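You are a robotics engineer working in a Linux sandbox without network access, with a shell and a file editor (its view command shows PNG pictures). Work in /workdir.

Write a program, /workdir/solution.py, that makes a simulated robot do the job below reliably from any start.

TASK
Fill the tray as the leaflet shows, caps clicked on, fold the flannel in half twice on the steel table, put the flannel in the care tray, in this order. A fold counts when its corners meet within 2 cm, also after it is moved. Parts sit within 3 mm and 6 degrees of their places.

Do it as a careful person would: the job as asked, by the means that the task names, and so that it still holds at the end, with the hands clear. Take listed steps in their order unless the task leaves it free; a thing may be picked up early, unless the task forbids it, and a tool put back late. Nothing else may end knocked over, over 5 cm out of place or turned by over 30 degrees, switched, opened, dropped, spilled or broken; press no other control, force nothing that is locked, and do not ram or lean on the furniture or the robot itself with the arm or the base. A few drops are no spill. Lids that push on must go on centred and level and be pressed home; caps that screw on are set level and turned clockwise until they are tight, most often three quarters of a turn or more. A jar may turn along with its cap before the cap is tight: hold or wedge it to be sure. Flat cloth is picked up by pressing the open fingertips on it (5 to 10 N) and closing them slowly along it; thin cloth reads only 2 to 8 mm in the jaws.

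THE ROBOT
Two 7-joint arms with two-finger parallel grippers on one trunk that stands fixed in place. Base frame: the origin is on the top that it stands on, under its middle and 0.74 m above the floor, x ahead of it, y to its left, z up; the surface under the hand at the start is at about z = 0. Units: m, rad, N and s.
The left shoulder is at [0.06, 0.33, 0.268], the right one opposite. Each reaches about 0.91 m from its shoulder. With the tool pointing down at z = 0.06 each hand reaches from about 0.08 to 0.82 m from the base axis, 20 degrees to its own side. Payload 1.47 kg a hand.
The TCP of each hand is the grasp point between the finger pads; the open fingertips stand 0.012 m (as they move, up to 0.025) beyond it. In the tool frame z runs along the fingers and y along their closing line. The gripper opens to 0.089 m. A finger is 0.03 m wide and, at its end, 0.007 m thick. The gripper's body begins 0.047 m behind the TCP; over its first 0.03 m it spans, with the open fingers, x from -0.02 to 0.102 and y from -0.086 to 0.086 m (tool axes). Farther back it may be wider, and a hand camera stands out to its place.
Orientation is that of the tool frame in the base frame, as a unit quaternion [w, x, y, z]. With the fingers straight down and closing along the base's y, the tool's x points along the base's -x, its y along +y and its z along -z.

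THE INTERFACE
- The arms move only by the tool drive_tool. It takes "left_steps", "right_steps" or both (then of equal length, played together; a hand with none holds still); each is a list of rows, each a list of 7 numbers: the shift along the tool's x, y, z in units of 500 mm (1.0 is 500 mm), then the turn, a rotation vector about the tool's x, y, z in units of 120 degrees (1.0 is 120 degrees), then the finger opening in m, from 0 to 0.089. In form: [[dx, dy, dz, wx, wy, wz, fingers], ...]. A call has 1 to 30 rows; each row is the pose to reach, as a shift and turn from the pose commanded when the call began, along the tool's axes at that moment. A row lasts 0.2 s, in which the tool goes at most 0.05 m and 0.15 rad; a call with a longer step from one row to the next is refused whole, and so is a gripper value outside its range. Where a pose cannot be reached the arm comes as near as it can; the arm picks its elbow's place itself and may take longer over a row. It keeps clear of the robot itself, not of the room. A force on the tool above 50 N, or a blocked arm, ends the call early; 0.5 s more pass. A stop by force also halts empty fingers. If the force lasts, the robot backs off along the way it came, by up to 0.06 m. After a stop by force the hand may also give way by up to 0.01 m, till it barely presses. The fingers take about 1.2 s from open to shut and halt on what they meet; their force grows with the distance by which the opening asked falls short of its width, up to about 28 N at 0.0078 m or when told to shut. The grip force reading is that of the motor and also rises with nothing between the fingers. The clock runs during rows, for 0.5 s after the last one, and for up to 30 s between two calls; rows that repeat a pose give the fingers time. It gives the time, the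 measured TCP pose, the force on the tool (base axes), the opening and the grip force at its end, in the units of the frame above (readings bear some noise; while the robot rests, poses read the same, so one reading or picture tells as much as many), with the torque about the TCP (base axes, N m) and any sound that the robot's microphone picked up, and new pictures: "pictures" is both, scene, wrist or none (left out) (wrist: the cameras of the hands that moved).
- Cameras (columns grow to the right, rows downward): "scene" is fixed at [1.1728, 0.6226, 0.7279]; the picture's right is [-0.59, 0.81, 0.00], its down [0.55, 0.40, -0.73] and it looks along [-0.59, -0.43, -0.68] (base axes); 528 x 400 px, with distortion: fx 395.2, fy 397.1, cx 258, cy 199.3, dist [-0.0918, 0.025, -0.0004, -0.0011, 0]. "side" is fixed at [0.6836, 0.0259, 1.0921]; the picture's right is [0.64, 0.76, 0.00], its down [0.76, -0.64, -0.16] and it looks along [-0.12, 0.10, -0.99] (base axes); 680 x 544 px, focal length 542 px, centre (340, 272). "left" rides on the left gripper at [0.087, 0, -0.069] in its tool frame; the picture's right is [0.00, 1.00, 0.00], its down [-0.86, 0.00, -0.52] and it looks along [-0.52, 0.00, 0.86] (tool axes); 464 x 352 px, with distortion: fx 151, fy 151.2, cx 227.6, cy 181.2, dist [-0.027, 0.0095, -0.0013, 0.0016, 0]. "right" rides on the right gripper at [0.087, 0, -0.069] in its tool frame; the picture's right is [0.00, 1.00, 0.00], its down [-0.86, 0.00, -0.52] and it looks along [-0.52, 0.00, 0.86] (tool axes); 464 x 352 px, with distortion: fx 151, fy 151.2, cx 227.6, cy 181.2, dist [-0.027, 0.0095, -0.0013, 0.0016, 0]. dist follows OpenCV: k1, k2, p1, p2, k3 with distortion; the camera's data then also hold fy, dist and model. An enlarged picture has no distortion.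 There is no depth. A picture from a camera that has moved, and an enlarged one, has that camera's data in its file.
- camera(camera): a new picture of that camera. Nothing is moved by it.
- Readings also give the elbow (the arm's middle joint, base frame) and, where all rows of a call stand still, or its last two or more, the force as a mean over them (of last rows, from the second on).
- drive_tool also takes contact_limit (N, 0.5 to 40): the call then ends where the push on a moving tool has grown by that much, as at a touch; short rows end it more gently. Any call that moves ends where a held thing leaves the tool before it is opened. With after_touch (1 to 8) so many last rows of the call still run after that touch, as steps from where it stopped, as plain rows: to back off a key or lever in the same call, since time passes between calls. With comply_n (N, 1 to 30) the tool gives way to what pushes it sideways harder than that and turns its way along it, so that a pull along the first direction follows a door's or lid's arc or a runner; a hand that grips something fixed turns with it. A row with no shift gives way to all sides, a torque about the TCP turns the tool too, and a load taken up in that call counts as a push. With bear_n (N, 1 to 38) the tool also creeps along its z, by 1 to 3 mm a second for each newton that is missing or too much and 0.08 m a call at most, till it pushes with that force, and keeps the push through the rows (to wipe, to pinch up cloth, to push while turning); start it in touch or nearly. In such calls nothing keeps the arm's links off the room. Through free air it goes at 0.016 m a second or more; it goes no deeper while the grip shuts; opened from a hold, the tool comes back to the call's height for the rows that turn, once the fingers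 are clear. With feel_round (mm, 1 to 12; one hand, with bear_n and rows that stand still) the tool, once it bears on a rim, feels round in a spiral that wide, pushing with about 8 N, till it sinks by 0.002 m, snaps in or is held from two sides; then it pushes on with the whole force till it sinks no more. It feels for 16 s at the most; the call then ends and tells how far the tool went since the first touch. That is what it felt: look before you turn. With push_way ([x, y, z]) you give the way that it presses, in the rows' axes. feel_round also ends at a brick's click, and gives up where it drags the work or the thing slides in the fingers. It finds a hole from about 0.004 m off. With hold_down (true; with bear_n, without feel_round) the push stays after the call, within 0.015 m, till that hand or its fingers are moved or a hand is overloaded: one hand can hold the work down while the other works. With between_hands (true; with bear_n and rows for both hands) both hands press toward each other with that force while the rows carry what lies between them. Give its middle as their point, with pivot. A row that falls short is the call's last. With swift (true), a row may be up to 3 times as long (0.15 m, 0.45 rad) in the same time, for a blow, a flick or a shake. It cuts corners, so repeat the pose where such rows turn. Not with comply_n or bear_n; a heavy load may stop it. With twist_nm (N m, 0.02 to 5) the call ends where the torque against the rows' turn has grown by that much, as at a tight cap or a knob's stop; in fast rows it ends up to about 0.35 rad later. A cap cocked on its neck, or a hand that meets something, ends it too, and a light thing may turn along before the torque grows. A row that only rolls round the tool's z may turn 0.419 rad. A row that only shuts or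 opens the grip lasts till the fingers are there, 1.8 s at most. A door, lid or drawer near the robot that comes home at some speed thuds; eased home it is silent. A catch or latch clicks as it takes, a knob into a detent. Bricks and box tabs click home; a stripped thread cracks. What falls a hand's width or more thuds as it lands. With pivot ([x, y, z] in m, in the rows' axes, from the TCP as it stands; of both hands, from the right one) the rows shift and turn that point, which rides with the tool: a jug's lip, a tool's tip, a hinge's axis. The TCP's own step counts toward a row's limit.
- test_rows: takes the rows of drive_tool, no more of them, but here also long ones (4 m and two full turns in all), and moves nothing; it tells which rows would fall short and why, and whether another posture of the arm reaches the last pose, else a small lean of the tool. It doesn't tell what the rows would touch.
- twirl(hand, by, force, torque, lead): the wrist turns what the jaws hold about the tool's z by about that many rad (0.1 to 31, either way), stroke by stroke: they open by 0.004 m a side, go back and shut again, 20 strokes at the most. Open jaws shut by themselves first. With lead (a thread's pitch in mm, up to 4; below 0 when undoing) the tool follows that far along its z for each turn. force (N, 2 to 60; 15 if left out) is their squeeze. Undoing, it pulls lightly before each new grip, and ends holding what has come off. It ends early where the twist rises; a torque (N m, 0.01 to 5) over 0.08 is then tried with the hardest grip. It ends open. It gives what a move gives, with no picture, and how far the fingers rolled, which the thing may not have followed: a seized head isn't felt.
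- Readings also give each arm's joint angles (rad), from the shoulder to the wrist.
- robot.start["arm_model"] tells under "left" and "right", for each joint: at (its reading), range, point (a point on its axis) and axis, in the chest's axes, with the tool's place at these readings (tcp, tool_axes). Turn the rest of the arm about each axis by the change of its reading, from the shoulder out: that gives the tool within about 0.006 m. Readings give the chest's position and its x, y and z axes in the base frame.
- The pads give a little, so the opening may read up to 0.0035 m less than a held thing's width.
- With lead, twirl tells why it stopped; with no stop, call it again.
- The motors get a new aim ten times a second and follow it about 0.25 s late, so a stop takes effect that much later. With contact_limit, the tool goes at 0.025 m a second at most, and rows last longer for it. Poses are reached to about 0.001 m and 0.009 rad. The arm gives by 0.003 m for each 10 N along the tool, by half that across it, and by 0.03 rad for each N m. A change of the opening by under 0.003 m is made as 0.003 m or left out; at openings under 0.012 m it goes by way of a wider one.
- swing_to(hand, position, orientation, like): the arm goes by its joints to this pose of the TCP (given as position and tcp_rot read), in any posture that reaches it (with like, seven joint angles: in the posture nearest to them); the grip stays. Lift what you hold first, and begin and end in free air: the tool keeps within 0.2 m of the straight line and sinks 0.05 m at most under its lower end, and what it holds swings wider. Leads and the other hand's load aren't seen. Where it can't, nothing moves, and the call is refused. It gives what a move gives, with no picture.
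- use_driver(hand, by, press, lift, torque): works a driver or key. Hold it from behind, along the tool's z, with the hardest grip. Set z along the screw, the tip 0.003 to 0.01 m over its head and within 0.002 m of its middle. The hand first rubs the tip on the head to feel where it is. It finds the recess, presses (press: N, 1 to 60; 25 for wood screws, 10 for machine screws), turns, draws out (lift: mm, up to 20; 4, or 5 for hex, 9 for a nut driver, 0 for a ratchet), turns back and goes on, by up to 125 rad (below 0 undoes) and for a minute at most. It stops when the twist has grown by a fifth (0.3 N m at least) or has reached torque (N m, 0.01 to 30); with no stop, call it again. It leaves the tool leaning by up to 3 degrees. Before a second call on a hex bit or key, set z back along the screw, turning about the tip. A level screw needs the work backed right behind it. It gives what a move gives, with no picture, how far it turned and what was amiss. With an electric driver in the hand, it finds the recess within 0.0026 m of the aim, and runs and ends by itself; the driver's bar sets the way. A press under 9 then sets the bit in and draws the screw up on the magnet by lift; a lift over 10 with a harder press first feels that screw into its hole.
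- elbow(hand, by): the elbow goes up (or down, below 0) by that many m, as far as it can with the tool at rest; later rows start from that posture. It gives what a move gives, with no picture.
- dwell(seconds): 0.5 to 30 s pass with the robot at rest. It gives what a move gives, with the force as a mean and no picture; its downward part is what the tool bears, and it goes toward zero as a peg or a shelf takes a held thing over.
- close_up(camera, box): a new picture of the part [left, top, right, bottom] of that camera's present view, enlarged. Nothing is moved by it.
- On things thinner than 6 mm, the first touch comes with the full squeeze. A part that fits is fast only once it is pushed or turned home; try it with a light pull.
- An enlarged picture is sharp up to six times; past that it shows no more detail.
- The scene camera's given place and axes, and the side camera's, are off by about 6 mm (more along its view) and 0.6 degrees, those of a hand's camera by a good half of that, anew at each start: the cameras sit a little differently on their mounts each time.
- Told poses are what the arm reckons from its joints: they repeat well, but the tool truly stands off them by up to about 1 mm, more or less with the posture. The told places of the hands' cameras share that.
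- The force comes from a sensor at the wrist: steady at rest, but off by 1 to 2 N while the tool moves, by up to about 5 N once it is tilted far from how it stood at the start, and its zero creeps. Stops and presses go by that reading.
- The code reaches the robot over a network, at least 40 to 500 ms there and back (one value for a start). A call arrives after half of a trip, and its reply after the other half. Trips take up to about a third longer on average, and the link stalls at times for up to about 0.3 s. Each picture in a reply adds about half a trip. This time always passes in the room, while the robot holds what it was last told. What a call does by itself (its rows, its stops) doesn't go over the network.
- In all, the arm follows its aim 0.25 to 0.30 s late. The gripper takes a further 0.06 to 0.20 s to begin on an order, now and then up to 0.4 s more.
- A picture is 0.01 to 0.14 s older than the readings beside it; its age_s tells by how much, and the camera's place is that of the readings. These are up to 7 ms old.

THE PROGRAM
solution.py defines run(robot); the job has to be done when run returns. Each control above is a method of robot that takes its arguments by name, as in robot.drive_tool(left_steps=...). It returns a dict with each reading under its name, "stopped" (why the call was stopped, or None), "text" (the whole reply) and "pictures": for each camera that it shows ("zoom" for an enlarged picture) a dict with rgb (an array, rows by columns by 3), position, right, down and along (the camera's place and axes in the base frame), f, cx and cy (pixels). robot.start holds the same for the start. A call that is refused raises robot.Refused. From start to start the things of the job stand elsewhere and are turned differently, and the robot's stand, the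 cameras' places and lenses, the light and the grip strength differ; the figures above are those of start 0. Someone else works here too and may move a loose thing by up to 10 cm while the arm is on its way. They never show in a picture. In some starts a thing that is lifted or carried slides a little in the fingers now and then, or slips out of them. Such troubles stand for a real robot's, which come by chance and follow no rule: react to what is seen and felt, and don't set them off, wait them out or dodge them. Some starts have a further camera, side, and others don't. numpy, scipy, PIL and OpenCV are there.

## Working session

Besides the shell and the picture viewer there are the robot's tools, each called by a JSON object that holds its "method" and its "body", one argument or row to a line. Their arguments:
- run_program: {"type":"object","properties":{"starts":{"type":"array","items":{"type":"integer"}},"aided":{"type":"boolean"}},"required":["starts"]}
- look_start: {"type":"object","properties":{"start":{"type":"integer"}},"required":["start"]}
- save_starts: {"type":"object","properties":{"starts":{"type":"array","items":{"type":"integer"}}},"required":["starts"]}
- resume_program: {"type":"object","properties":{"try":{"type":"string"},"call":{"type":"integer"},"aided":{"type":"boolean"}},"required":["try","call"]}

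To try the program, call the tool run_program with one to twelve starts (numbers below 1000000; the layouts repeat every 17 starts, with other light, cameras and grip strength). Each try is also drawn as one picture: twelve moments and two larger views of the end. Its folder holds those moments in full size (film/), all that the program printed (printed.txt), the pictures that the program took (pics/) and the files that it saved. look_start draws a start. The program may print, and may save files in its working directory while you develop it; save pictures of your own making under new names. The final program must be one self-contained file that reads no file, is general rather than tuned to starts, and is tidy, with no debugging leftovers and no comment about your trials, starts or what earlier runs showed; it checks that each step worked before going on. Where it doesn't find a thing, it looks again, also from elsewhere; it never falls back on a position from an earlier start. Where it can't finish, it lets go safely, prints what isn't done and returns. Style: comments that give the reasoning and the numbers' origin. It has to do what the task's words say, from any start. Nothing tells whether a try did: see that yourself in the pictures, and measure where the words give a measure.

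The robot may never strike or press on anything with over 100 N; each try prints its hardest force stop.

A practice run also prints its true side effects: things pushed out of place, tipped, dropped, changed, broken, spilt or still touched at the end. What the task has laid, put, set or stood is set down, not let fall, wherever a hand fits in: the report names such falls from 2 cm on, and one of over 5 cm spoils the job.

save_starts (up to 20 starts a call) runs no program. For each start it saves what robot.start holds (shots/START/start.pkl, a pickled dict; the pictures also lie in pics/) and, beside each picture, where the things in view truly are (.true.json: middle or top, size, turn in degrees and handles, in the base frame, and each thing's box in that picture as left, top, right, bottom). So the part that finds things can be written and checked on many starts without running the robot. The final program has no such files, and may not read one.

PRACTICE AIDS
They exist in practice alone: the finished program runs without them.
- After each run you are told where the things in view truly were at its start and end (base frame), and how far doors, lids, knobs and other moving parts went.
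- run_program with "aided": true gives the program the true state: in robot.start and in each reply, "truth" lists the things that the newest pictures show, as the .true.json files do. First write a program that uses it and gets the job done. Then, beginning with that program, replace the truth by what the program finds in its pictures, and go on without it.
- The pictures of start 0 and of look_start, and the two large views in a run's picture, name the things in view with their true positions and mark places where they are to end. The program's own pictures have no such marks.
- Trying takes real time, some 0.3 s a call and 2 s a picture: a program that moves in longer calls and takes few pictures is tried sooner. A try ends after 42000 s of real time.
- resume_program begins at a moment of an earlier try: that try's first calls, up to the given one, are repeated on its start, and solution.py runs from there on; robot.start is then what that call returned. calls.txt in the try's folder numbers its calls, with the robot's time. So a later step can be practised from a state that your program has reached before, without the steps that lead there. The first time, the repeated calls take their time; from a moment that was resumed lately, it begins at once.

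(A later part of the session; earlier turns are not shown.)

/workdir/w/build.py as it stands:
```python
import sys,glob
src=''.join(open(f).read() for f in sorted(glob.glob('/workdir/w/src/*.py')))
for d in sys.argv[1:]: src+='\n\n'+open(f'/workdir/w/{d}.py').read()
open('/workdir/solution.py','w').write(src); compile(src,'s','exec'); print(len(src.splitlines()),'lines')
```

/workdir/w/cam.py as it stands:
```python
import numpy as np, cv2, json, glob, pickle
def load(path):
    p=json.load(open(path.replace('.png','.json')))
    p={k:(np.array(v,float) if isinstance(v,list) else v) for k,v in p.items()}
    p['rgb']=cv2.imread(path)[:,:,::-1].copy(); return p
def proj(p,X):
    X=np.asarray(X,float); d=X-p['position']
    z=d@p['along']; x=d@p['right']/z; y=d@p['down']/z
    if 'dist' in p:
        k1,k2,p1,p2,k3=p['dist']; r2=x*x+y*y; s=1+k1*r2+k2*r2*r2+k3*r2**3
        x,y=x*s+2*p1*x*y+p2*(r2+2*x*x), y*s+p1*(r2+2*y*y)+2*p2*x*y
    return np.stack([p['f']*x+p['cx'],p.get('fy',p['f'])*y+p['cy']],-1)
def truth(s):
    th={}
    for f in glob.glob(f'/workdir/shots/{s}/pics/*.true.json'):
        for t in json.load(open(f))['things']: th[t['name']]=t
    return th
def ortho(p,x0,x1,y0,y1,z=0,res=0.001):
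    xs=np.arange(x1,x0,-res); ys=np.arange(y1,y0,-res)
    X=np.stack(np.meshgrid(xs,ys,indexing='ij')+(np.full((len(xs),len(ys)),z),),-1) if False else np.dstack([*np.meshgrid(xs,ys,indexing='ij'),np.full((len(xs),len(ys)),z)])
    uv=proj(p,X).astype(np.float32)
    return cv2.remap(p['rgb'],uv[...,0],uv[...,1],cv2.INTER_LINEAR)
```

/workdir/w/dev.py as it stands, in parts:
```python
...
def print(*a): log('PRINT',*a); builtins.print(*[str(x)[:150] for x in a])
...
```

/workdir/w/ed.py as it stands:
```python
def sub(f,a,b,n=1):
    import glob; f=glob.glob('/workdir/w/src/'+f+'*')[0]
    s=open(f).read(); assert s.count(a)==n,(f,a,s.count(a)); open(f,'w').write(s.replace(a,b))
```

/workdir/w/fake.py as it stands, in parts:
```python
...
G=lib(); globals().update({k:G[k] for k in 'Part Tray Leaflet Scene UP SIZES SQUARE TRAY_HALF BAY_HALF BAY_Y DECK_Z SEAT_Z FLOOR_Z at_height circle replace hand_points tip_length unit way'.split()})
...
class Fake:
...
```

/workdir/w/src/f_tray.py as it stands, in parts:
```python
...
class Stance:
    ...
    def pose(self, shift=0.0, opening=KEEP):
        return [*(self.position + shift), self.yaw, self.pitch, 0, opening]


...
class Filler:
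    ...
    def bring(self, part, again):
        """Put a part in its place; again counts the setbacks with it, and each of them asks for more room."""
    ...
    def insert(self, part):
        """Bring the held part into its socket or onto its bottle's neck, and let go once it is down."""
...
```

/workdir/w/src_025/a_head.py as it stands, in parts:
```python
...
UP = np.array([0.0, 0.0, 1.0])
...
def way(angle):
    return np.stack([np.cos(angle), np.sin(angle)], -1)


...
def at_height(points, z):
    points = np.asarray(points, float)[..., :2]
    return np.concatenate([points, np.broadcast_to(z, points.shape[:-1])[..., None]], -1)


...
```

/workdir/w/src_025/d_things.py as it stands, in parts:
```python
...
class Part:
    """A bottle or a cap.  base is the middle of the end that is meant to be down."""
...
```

```bash
cd /workdir/w; cat fake.py | cut -c1-260; nproc
```

```text
"offline tray world: kinematics, crude contact, painter renderer"
import sys,pickle,os,time; sys.path.insert(0,'/workdir/w'); import numpy as np, cv2
from scipy.spatial.transform import Rotation as Rot
from cam import truth,proj
from dat import lib,NAME
G=lib(); globals().update({k:G[k] for k in 'Part Tray Leaflet Scene UP SIZES SQUARE TRAY_HALF BAY_HALF BAY_Y DECK_Z SEAT_Z FLOOR_Z at_height circle replace hand_points tip_length unit way'.split()})
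RGB=dict(red=(170,35,30),orange=(230,110,30),yellow=(220,185,40),blue=(35,75,180),white=(225,222,215))
CLOTH=[]
class Fake:
    class Refused(Exception): pass
    def __init__(s,k,seed=0,pdrop=0):
        s.start=pickle.load(open(f'/workdir/shots/{k}/start.pkl','rb')); T=__import__('plan').full(k); s.now=dict(s.start); s.rng=np.random.default_rng(seed); s.pdrop=pdrop; s.n=0
        s.w=Scene(); s.w.tray=Tray(np.array(T['care tray']['centre'][:2]),np.radians(T['care tray']['yaw'])); L=T['leaflet']; y=np.radians(L['yaw'])
        s.w.leaflet=Leaflet(np.array(L['centre'][:2])-.0965*way(y+np.pi/2),y); s.edge=np.array(T['steel table']['top'][:2])@way(np.radians(135))-.375
        s.parts={}
        for (c,kd),n in NAME.items():
            p=np.array(T[n]['centre'][:2]) if n in T else np.array([.8,.1]); s.parts[f'{c} {kd}']=Part(c,kd,at_height(p,0))
        if os.environ.get('FARP'):
            n,d=os.environ['FARP'].split(':'); p=s.parts[n]; sh=np.array([.06,.33]); s.parts[n]=replace(p,base=at_height(sh+float(d)*way(np.radians(float(os.environ.get('AZ',5)))),0))
        s.heap=np.array(T['flannel']['own_corners']); m=s.heap.mean(0); s.heap=np.r_[s.heap,circle(m*[1,1,0],.07)[0]]; s.held=None; s.snapped=set(); s.mount=s.rng.normal(0,.003,3); s.moved=False; s.drops=0; s.warned=0
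    def fk(s,h,q):
        m=s.start['arm_model'][h]; R=np.eye(3); t=np.array([0,0,.268]); P=[];A=[]
        for p,a,d in zip(np.array(m['point']),np.array(m['axis']),np.asarray(q)-m['at']):
            P.append(R@p+t); A.append(R@a); Q=cv2.Rodrigues(a/np.linalg.norm(a)*d)[0]; t=t+R@(p-Q@p); R=R@Q
        return R@m['tcp']+t, R@np.array(m['tool_axes']).T, np.array(P), np.array(A)
    def R(s,h): return Rot.from_quat(np.roll(s.now[h+'_tcp_rot'],-1)).as_matrix()
    def floor(s,p):
        seat=s.w.seat(p); off=np.linalg.norm((p.base-seat.base)[:2])
        if p.upright and off<.0013: return seat.base[2]
        if p.upright and off<.012: return DECK_Z if p.kind=='bottle' else SEAT_Z+SIZES[p.colour][1]
        return s.w.ground(p.middle[:2])
    def low(s,p): return min(p.base[2],p.top[2])-p.radius*np.sqrt(max(0,1-p.axis[2]**2))*(not p.upright)
    def settle(s,n,axis=None):
        p=s.parts[n]; a=p.axis if axis is None else axis; a=UP*np.sign(a[2]) if abs(a[2])>.9 else unit(a*[1,1,0]); f=s.floor(p)
        if axis is None and s.low(p)-f>.02: print('   FALL',n,round(s.low(p)-f,3))
        xy=s.w.seat(p).base[:2] if f==s.w.seat(p).base[2] else p.middle[:2]
        s.parts[n]=replace(p,axis=a,base=at_height(xy,f+(p.height/2 if a[2] else p.radius))-p.height/2*a); s.held=None
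    def place(s,p,R):
        if s.held: n,b,a=s.held; s.parts[n]=replace(s.parts[n],base=p+R@b,axis=R@a)
    def touch(s,p,R,w):
        if s.held and s.low(s.parts[s.held[0]])<s.floor(s.parts[s.held[0]]): return 'held'
        H=p+hand_points(w)@R.T
        if H[:,2].min()<-.0005: return 'table'
        if s.w.tray.distance(H).min()<-.002: return 'tray'
        for n,q in s.parts.items():
            if (not s.held or n!=s.held[0]) and np.linalg.norm(q.middle-p)<.2 and q.distance(H).min()<-.0015 and (q.holds(H).any() or q.kind=='cap'): return n
    def drive_tool(s,**kw):
        stop=None; heard=''
        for h in('left','right'):
            rows=kw.get(h+'_steps')
            if not rows: continue
            assert len(rows)<=30; p0=np.array(s.now[h+'_position']); R0=s.R(h); q=np.array(s.now[h+'_joint angles']); pp,Rp=p0,R0; w=s.now[h+'_width']; n=len(rows)
            for r in rows:
                r=np.array(r); p=p0+R0@r[:3]*.5; R=R0@Rot.from_rotvec(r[3:6]*np.radians(120)).as_matrix(); assert np.linalg.norm(p-pp)<.0501 and Rot.from_matrix(R@Rp.T).magnitude()<.151 and 0<=r[6]<=.089,(r,p-pp)
                if h=='left':
                    if s.held and r[6]>w+.002: s.settle(s.held[0])
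                    if not s.held and r[6]<w:
                        for nm,t in s.parts.items():
                            c=(np.linspace(t.base,t.top,15)-p)@R; k=(abs(c[:,0])<.017)&(abs(c[:,1])<w/2)&(c[:,2]<.025+(t.radius if not t.upright else 0))&(c[:,2]>-.01)
                            if k.any() and r[6]<2*t.radius<w: s.held=(nm,(t.base-p)@R*[1,0,1]+s.rng.normal(0,.0007,3)*[1,0,1],unit(t.axis@R*[1,0,1]))
                    w=2*s.parts[s.held[0]].radius-.001 if s.held else r[6]
                    if not s.held and kw.get('contact_limit')==8:
                        for nm,t in s.parts.items():
                            if np.linalg.norm((t.middle-pp-.025*R[:,2])[:2])<.012 and t.distance(pp+.025*R[:,2])<.005: s.parts[nm]=t.moved((p-pp)*[1,1,0])
                    if 'feel_round' in kw and s.held:
                        t=s.parts[s.held[0]]; d=(s.w.seat(t).base-t.base)*[1,1,0]
                        if np.linalg.norm(d)<.005: p=p0=p+d
                    for f in np.linspace(0,1,int(np.linalg.norm(p-pp)/.0005)+2)[1:] if 'contact_limit' in kw else [1]:
                        x=pp+f*(p-pp); s.place(x,R); t=s.touch(x,R,w)
                        if t and 'contact_limit' in kw and (p-pp)[2]<-1e-5:
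                            stop='touch'; p=x
                            if 'cap' in t and kw['contact_limit']>25 and t not in s.snapped: heard='snap'; s.snapped.add(t)
                            elif t!='held' and 'cap' not in t: print('   touched',t)
                            break
                        elif t and (p-pp)[2]<=1e-5 and kw.get('contact_limit')!=8 and np.linalg.norm(p-pp)>1e-4: print('   BUMP',t,round(s.now['t']))
                    if s.held and p[2]>.085 and s.rng.random()<s.pdrop and s.drops<3:
                        nm=s.held[0]; t=s.parts[nm]; s.drops+=1
                        for _ in range(99):
                            xy=t.middle[:2]+s.rng.normal(0,.03+_*.002,2); ring=circle(at_height(xy,.02),t.height/2+.003 if t.kind=='bottle' else t.radius+.004)[0]
                            if s.w.tray.distance(ring).min()>0 and xy@way(np.radians(135))>s.edge+.04 and s.w.leaflet.distance(ring).min()>.02 and min(o.distance(ring).min() for m,o in s.parts.items() if m!=nm)>0: break
                        s.parts[nm]=replace(t,base=at_height(xy,.1)); a=at_height(way(s.rng.uniform(0,7)),0) if t.kind=='bottle' or s.rng.random()<.4 else UP*s.rng.choice([-1,1])
                        s.settle(nm,a); heard='thud'; w=r[6]; print('   DROP',nm,s.parts[nm].middle.round(3),a.round(1))
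                else: w=r[6]
                if r[6]==0 and CLOTH: w=.012
                pp,Rp=p,R
                for _ in range(2):
                    x,Rc,P,A=s.fk(h,q); J=np.vstack([np.cross(A,x-P).T,A.T]); q=q+J.T@np.linalg.solve(J@J.T+1e-4*np.eye(6),np.r_[p-x,Rot.from_matrix(R@Rc.T).as_rotvec()])
                if (np.abs(q[[0,1,2,4,6]])>[3.05,2.03,3.05,3.05,3.05]).any() or q[3]<.1 or q[5]<.1 or P[3][2]<.14: 
                    if s.now['t']>s.warned: print('   LIMIT',h,q.round(1),round(s.now['t']),p0.round(2),p.round(2),R[:,2].round(1),[f.name for f in __import__('traceback').extract_stack()][-7:-2]); s.warned=s.now['t']+5
                if stop: break
            s.now.update({h+'_position':p.tolist(),h+'_tcp_rot':np.roll(Rot.from_matrix(R).as_quat(),1).tolist(),h+'_width':w,h+'_joint angles':q.tolist()})
        s.now['t']+=.2*n+.7; s.now['stopped']=stop; return dict(s.now,heard=heard,text='')
    def swing_to(s,hand,position,orientation,like): s.now[hand+'_joint angles']=like; s.now['t']+=2; s.now['stopped']=None; return dict(s.now)
    def pic(s,h):
        R=s.R(h); c=dict(s.start['pictures'][h]); c.update(position=s.now[h+'_position']+R@np.array([.087,0,-.069]),right=R[:,1],down=R@np.array([-.8557,0,-.5174]),along=R@np.array([-.5174,0,.8557])); return c
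    def render(s,c):
        t=dict(c,position=c['position']+s.R('left')@s.mount); eye=t['position']; im=np.zeros((704,928,3),np.uint8); im[:]=(130,115,90); tr=s.w.tray
        def poly(P,col,hull=False):
            P=np.array(P)
            if not hull: P=np.concatenate([np.linspace(a,b,40) for a,b in zip(P,np.roll(P,-1,0))])
            z=(P-eye)@t['along']; P=P+np.maximum(.25*np.linalg.norm(P-eye,axis=1)-z,0)[:,None]*t['along']; uv=(np.clip(proj(t,P)*2+.5,-2e4,2e4)*16).astype(np.int32)
            cv2.fillPoly(im,[cv2.convexHull(uv) if hull else uv],tuple(map(float,col)),cv2.LINE_8,4)
        poly(G['Frame'](s.edge*way(np.radians(135)),np.radians(45)).to_base([[-.3,0,0],[1.1,0,0],[1.1,.75,0],[-.3,.75,0]]),(110,112,115))
        poly(s.w.leaflet.face(SQUARE[:,0]*.21,(SQUARE[:,1]>0)*.297),(215,200,175))
        box=lambda h,y,z:tr.to_base(at_height(SQUARE*h+[0,y],z)); poly(np.r_[box(TRAY_HALF,0,0),box(TRAY_HALF,0,DECK_Z)],(30,45,28),True); poly(box(TRAY_HALF,0,DECK_Z),(75,100,65)); poly(box(BAY_HALF,BAY_Y,DECK_Z),(45,65,40))
        for cl,z in SIZES.items(): poly(circle(tr.socket(cl),z[0]+.0041)[0],RGB[cl],True); poly(circle(tr.socket(cl),z[0]+.0008)[0],(20,28,18),True)
        segs=[]; poly(s.heap,(45,135,130),True)
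        for p in s.parts.values():
            rims=p.rims.copy(); rims[0,0]=p.radius
            if p.upright and p.kind=='bottle' and np.linalg.norm((p.base-s.w.seat(p).base)[:2])<.003: rims[:,1]=np.maximum(rims[:,1],DECK_Z-p.base[2])
            L=[]
            for i,((r0,z0),(r1,z1)) in enumerate(zip(rims,rims[1:])):
                white=p.kind=='bottle' and (z0>=SIZES[p.colour][3]-.0004 or (i==1 and p.colour!='white')); col=np.array(RGB['white' if white else p.colour])*(.72 if abs(r0-r1)<.0005 else 1)
                L.append((np.r_[circle(p.base+z0*p.axis,r0,p.axis)[0],circle(p.base+z1*p.axis,r1,p.axis)[0]],col,(z0+z1)/2))
            e=(eye-p.base)@p.axis; L.sort(key=lambda l:-abs(l[2]-e))
            if e>p.height: L.append((circle(p.top,rims[-1,0],p.axis)[0],RGB[p.colour] if p.kind=='cap' else (190,190,185),0))
            if e<0: L.append((circle(p.base,p.radius,p.axis)[0],RGB[p.colour],0)); L+=[(circle(p.base,p.rims[0,0],p.axis)[0],np.array(RGB[p.colour])*.65,0)]*(p.kind=='cap')
            segs.append((np.linalg.norm(p.middle-eye),L))
        for _,L in sorted(segs,key=lambda x:-x[0]):
            for P,col,_ in L: poly(P,col,True)
        im=cv2.GaussianBlur(cv2.resize(im,(464,352),interpolation=cv2.INTER_AREA).astype(np.float32),(0,0),.7)+s.rng.normal(0,2,(352,464,3)); s.n+=1; s.now['t']+=.3
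        c['rgb']=np.clip(im,0,255).astype(np.uint8); s.last=c['rgb']; return c
    def camera(s,camera): return dict(text='',pictures={camera:s.render(s.pic(camera))})
    def close_up(s,camera,box):
        c=s.pic(camera); k=464/(box[2]-box[0]); c.pop('dist'); c.pop('fy'); c.update(f=c['f']*k,cx=(c['cx']-box[0])*k,cy=(c['cy']-box[1])*k); return dict(text='',pictures={'zoom':s.render(c)})
def trace(r):
    F=G['Filler']; ch=F.check_hold
    def check(s,*a):
        h0=s.carried(); v=ch(s,*a); h=s.carried(); t=r.parts[str(h)]; r.ims.append(r.last)
        print(round(r.now['t']),h,'before',(h0.base-t.base)*1e3,'after',(h.base-t.base)*1e3,np.degrees(h.axis-t.axis),'tray',(s.scene.tray.socket(h.colour)-r.w.tray.socket(h.colour))[:2]*1e3); return v
    r.ims=[]; S=G['Scout']; rec=S.recognise; sd=F.set_down
    def recog(s,part,views,reach,*a,**k):
        o=rec(s,part,views,reach,*a,**k); part=part[0]; t=r.parts[str(part)]
        if r.drops and (o is None or len(views)>1): print('  rec',len(views),part,'true',t.axis.round(1),'guess',part.axis.round(1),(part.middle-t.middle)*1e3,'->',o and (o.axis.round(1),(o.middle-t.middle)*1e3)); r.ims.append(r.last)
        return o
    def setd(s): sd(s); print('  set down, pitch',np.degrees(s.arms.pose('left')[4]).round())
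    ch_=F.choose
    def choose(s,part,*a,**k):
        st=ch_(s,part,*a,**k)
        if st.room<-.003:
            H=st.position+hand_points(st.opening)@G['tool_axes'](st.yaw,st.pitch).T; print('  room',np.degrees([st.yaw,st.pitch]),st.room,'z',H[:,2].min(),'tray',s.scene.tray.distance(H).min(),'leaf',s.scene.leaflet.distance(H).min(),{str(o):o.distance(H).min(
        return st
    so=S.sort_out
    def sort(s,v):
        so(s,v)
        for n,t in r.parts.items():
            if n not in map(str,s.scene.placed) and (n not in s.scene.loose or np.linalg.norm(s.scene.loose[n].middle-t.middle)>.02): print('  sort: missed',n,t.middle.round(2),n in s.scene.loose,[round(float(q),2) for q,o in s.options if str(o)==n and np.lina
    S.sort_out=sort; F.choose=choose; S.recognise=recog; F.set_down=setd
def cloth(r,skip):
    F=G['Folder']; fs=F.fold_and_stow
    def after(name,lo,hi):
        f=getattr(F,name)
        def g(s,sh,*a):
            o=f(s,sh,*a); s.covered=None; print(name,o,round(r.now['t']),s.scene.table.to_own(s.site().xy).round(2),np.round(r.now['left_joint angles'],1),np.round(r.now['right_joint angles'],1))
            r.heap=s.site().to_base(at_height(np.where(SQUARE>0,hi,lo),.008)) if lo else r.w.tray.to_base(at_height(SQUARE*.075+[0,.03],.014))
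            return o
        setattr(F,name,g)
    after('spread',[-.15,-.17],[.15,.13]); after('peel',[-.1,-.17],[.1,.13]); after('first_fold',[-.15,-.175],[.15,-.025]); after('second_fold',[-.17,-.175],[-.02,-.025]); after('stow',None,None)
    def run(s): CLOTH.append(1); fs(s)
    F.fold_and_stow=run; ps=F.plan_stow; gp=F.gap; gaps=[]
    def gap(s,p): gaps.append(gp(s,p)); return gaps[-1]
    F.gap=gap; hv=F.hover
    def hover(s,*a): print('   gaps',np.round(np.array(gaps[-4:])*1e3),[round(np.degrees(p.yaw-s.scene.table.yaw)) for p in a[0].values()]); gaps.clear(); hv(s,*a)
    F.hover=hover
    def plan(s,*a): o=ps(s,*a); o and len(gaps)>3 and r.now['left_position'][2]<.14 and print('   stow yaws',np.degrees(np.array([o[0].yaw,o[2].yaw])-s.scene.table.yaw).round()); return o
    F.plan_stow=plan
    def fill(s):
        s.scene.placed=list(G['PARTS']); s.scene.loose={}; r.parts={n:r.w.seat(p) for n,p in r.parts.items()}
    if skip: G['Filler'].fill=fill
if __name__=='__main__':
    r=Fake(int(sys.argv[1]),int(sys.argv[2]),float(sys.argv[3])); t=time.time(); len(sys.argv)>4 and trace(r); cloth(r,float(sys.argv[3])<0); G['run'](r); len(sys.argv)>4 and __import__('dat').sheet(r.ims[:12],4,'/workdir/w/m1.png',.8); cv2.imwrite('/workdir/w
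    print('END',sys.argv[1:],'robot s',round(r.now['t']),'pics',r.n,'real',round(time.time()-t),'off',[n for n,p in r.parts.items() if np.linalg.norm(p.base-r.w.seat(p).base)>.002],'snapped',len(r.snapped))
2
```

```bash
cd /workdir/w; python3 - <<'E'
s=open('fake.py').read()
a="        s.heap=np.array(T['flannel']['own_corners'])"
s=s.replace(a,"""        if os.environ.get('LIE'):
            p=s.parts[n]; ax=at_height(way(np.radians(float(os.environ['LIE']))),0); s.parts[n]=replace(p,axis=ax,base=p.base+p.radius*UP-p.height/2*ax)
"""+a,1)
open('fake.py','w').write(s)
E
(FARP='red bottle:0.74' AZ=-5 LIE=85 timeout 550 python3 fake.py 2 2 0 > /tmp/a1.txt 2>&1 &  FARP='blue cap:0.76' AZ=-5 LIE=60 timeout 550 python3 fake.py 12 2 0 > /tmp/a2.txt 2>&1 ; wait); uniq /tmp/a1.txt | cut -c1-150 | head -20; echo; uniq /tmp/a2.txt | cut -c1-150 | head -20
```

```text
Setback with the red bottle: its place is out of reach
   touched red bottle
Setback with the red bottle: it will not stand up in the clear
   touched red bottle
Setback with the red bottle: it will not stand up in the clear
   touched red bottle
Setback with the red bottle: it will not stand up in the clear
   touched red bottle
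Setback with the red bottle: it will not stand up in the clear
Stopped: the red bottle could not be placed.  Not done: placing the red bottle, placing the orange cap, placing the blue cap, placing the white cap, p
END ['2', '2', '0'] robot s 713 pics 170 real 357 off ['red bottle', 'orange cap', 'blue cap', 'white cap', 'yellow cap', 'red cap'] snapped 0

Setback with the blue cap: its place is out of reach
   touched table
   gaps [24. 24.] [18, -32]
spread None 564 [0.24 0.21] [ 1.   0.5 -0.4  1.8  0.2  0.9 -1.1] [-0.3 -0.5  0.8  2.7  0.5  0.8  0.1]
   gaps [24.] [0, 0]
first_fold True 601 [0.24 0.21] [ 0.7  0.5 -0.   1.7  0.   0.9  1.5] [ 0.6 -0.2 -0.2  2.6 -0.1  0.7 -0.3]
   gaps [24.] [-90]
second_fold True 636 [0.24 0.21] [ 1.2  0.4 -0.   1.9  0.   0.9  0.3] [ 0.2 -0.7 -0.7  2.3 -0.5  1.5 -0.6]
   gaps [22.  7. 14. -8.] [-90]
   stow yaws [-90. -90.]
stow True 673 [0.24 0.21] [ 0.5 -0.  -0.3  2.5 -0.2  0.6 -0.5] [ 0.2 -0.7 -0.7  2.3 -0.5  1.5 -0.6]
Done: the tray is filled and the folded flannel lies in it.
END ['12', '2', '0'] robot s 678 pics 116 real 94 off [] snapped 5
```

```bash
cd /workdir/w; cat > /tmp/n.py <<'E'
import sys,os; sys.path.insert(0,'/workdir/w'); sys.argv=['x']
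os.environ.update(FARP='red bottle:0.74',AZ='-5',LIE='85')
import fake,numpy as np
from fake import *
np.set_printoptions(precision=3,suppress=True)
r=Fake(2,2,0); F=G['Filler']; nd=F.nudge; c=[0]
def nudge(s,n):
    b=s.scene.loose[n]; t=r.parts[n].middle; nd(s,n); print('nudge',b.middle,t,'->',s.scene.loose[n].middle,r.parts[n].middle,s.arms.pose('left'),flush=True); c[0]+=1
    if c[0]>2: os._exit(0)
F.nudge=nudge
fl=F.fill
def fill(s): s.bring(Part('red','bottle'),1)
F.fill=fill
G['run'](r)
E
timeout 500 python3 /tmp/n.py 2>&1 | cut -c1-220
```

```text
   touched red bottle
   touched red bottle
nudge [0.797 0.266 0.011] [0.797 0.266 0.011] -> [0.808 0.227 0.011] [0.808 0.227 0.011] [0.802 0.224 0.047 0.524 0.262 0.    0.011]
   touched red bottle
   touched red bottle
nudge [0.808 0.227 0.011] [0.808 0.227 0.011] -> [0.808 0.267 0.011] [0.808 0.267 0.011] [ 0.802  0.269  0.045 -0.399  0.262  0.     0.011]
   touched red bottle
   touched red bottle
nudge [0.808 0.267 0.011] [0.808 0.267 0.011] -> [0.808 0.227 0.011] [0.808 0.227 0.011] [0.801 0.225 0.046 0.352 0.262 0.    0.011]
```

```bash
cd /workdir/w; cat > /tmp/e.py <<'E'
import sys; sys.path.insert(0,'/workdir/w')
from ed import sub
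sub('f_', "for share in (0.3, 0.6, 1)) - max(beyond, 0)", "for share in (0.3, 0.6, 1)) - 3 * max(beyond, 0)")
E
python3 /tmp/e.py; python3 build.py; (timeout 400 python3 /tmp/n.py 2>&1 | grep -v touched | cut -c1-200 | head -8 > /tmp/a0.txt & FARP='red bottle:0.74' AZ=-5 LIE=85 timeout 550 python3 fake.py 2 2 0 > /tmp/a1.txt 2>&1; wait); cat /tmp/a0.txt;  uniq /tmp/a1.txt | cut -c1-150 | head -20
```

```text
2127 lines
nudge [0.797 0.266 0.011] [0.797 0.266 0.011] -> [0.759 0.276 0.011] [0.759 0.276 0.011] [0.753 0.273 0.047 0.524 0.262 0.    0.011]
nudge [0.759 0.276 0.011] [0.759 0.276 0.011] -> [0.72  0.286 0.011] [0.72  0.286 0.011] [ 0.718  0.28   0.048  1.232  0.262 -0.     0.011]
Setback with the flannel: the fingers did not get it
Setback with the flannel: the fingers did not get it
Setback with the flannel: the fingers did not get it
Setback with the flannel: the fingers did not get it
Setback with the flannel: the fingers did not get it
Setback with the flannel: the fingers did not get it
Setback with the red bottle: its place is out of reach
   touched red bottle
   gaps [-1.  2. 12.] [-14, -64]
spread None 520 [0.16 0.2 ] [ 1.   0.4 -0.3  1.9  0.2  0.9 -0.9] [-0.2 -0.8  0.7  3.   0.6  1.  -0. ]
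   gaps [3.] [0, 0]
first_fold True 559 [0.16 0.2 ] [ 0.7  0.5  0.1  1.7 -0.1  0.9  1.7] [ 0.5 -0.5 -0.3  2.9 -0.2  0.8 -0.4]
   gaps [24.] [-90]
second_fold True 593 [0.16 0.2 ] [ 1.1  0.5  0.2  1.7 -0.1  0.9  0.5] [ 0.2 -0.7 -0.7  2.3 -0.5  1.5 -0.6]
   gaps [   22.     7.    14. -1000.] [-90]
   stow yaws [-90. -81.]
stow True 630 [0.16 0.2 ] [ 0.3 -0.   0.2  2.5 -0.2  0.7 -0. ] [ 0.2 -0.7 -0.7  2.3 -0.5  1.5 -0.6]
Done: the tray is filled and the folded flannel lies in it.
END ['2', '2', '0'] robot s 634 pics 110 real 111 off [] snapped 5
```

```bash
cd /workdir; python3 w/build.py; rm -rf w/src_026; cp -r w/src w/src_026; md5sum solution.py; cp solution.py w/sol_026.py.txt
```

```text
2127 lines
e42b262c095ed551069680751a1cd61a  solution.py
```

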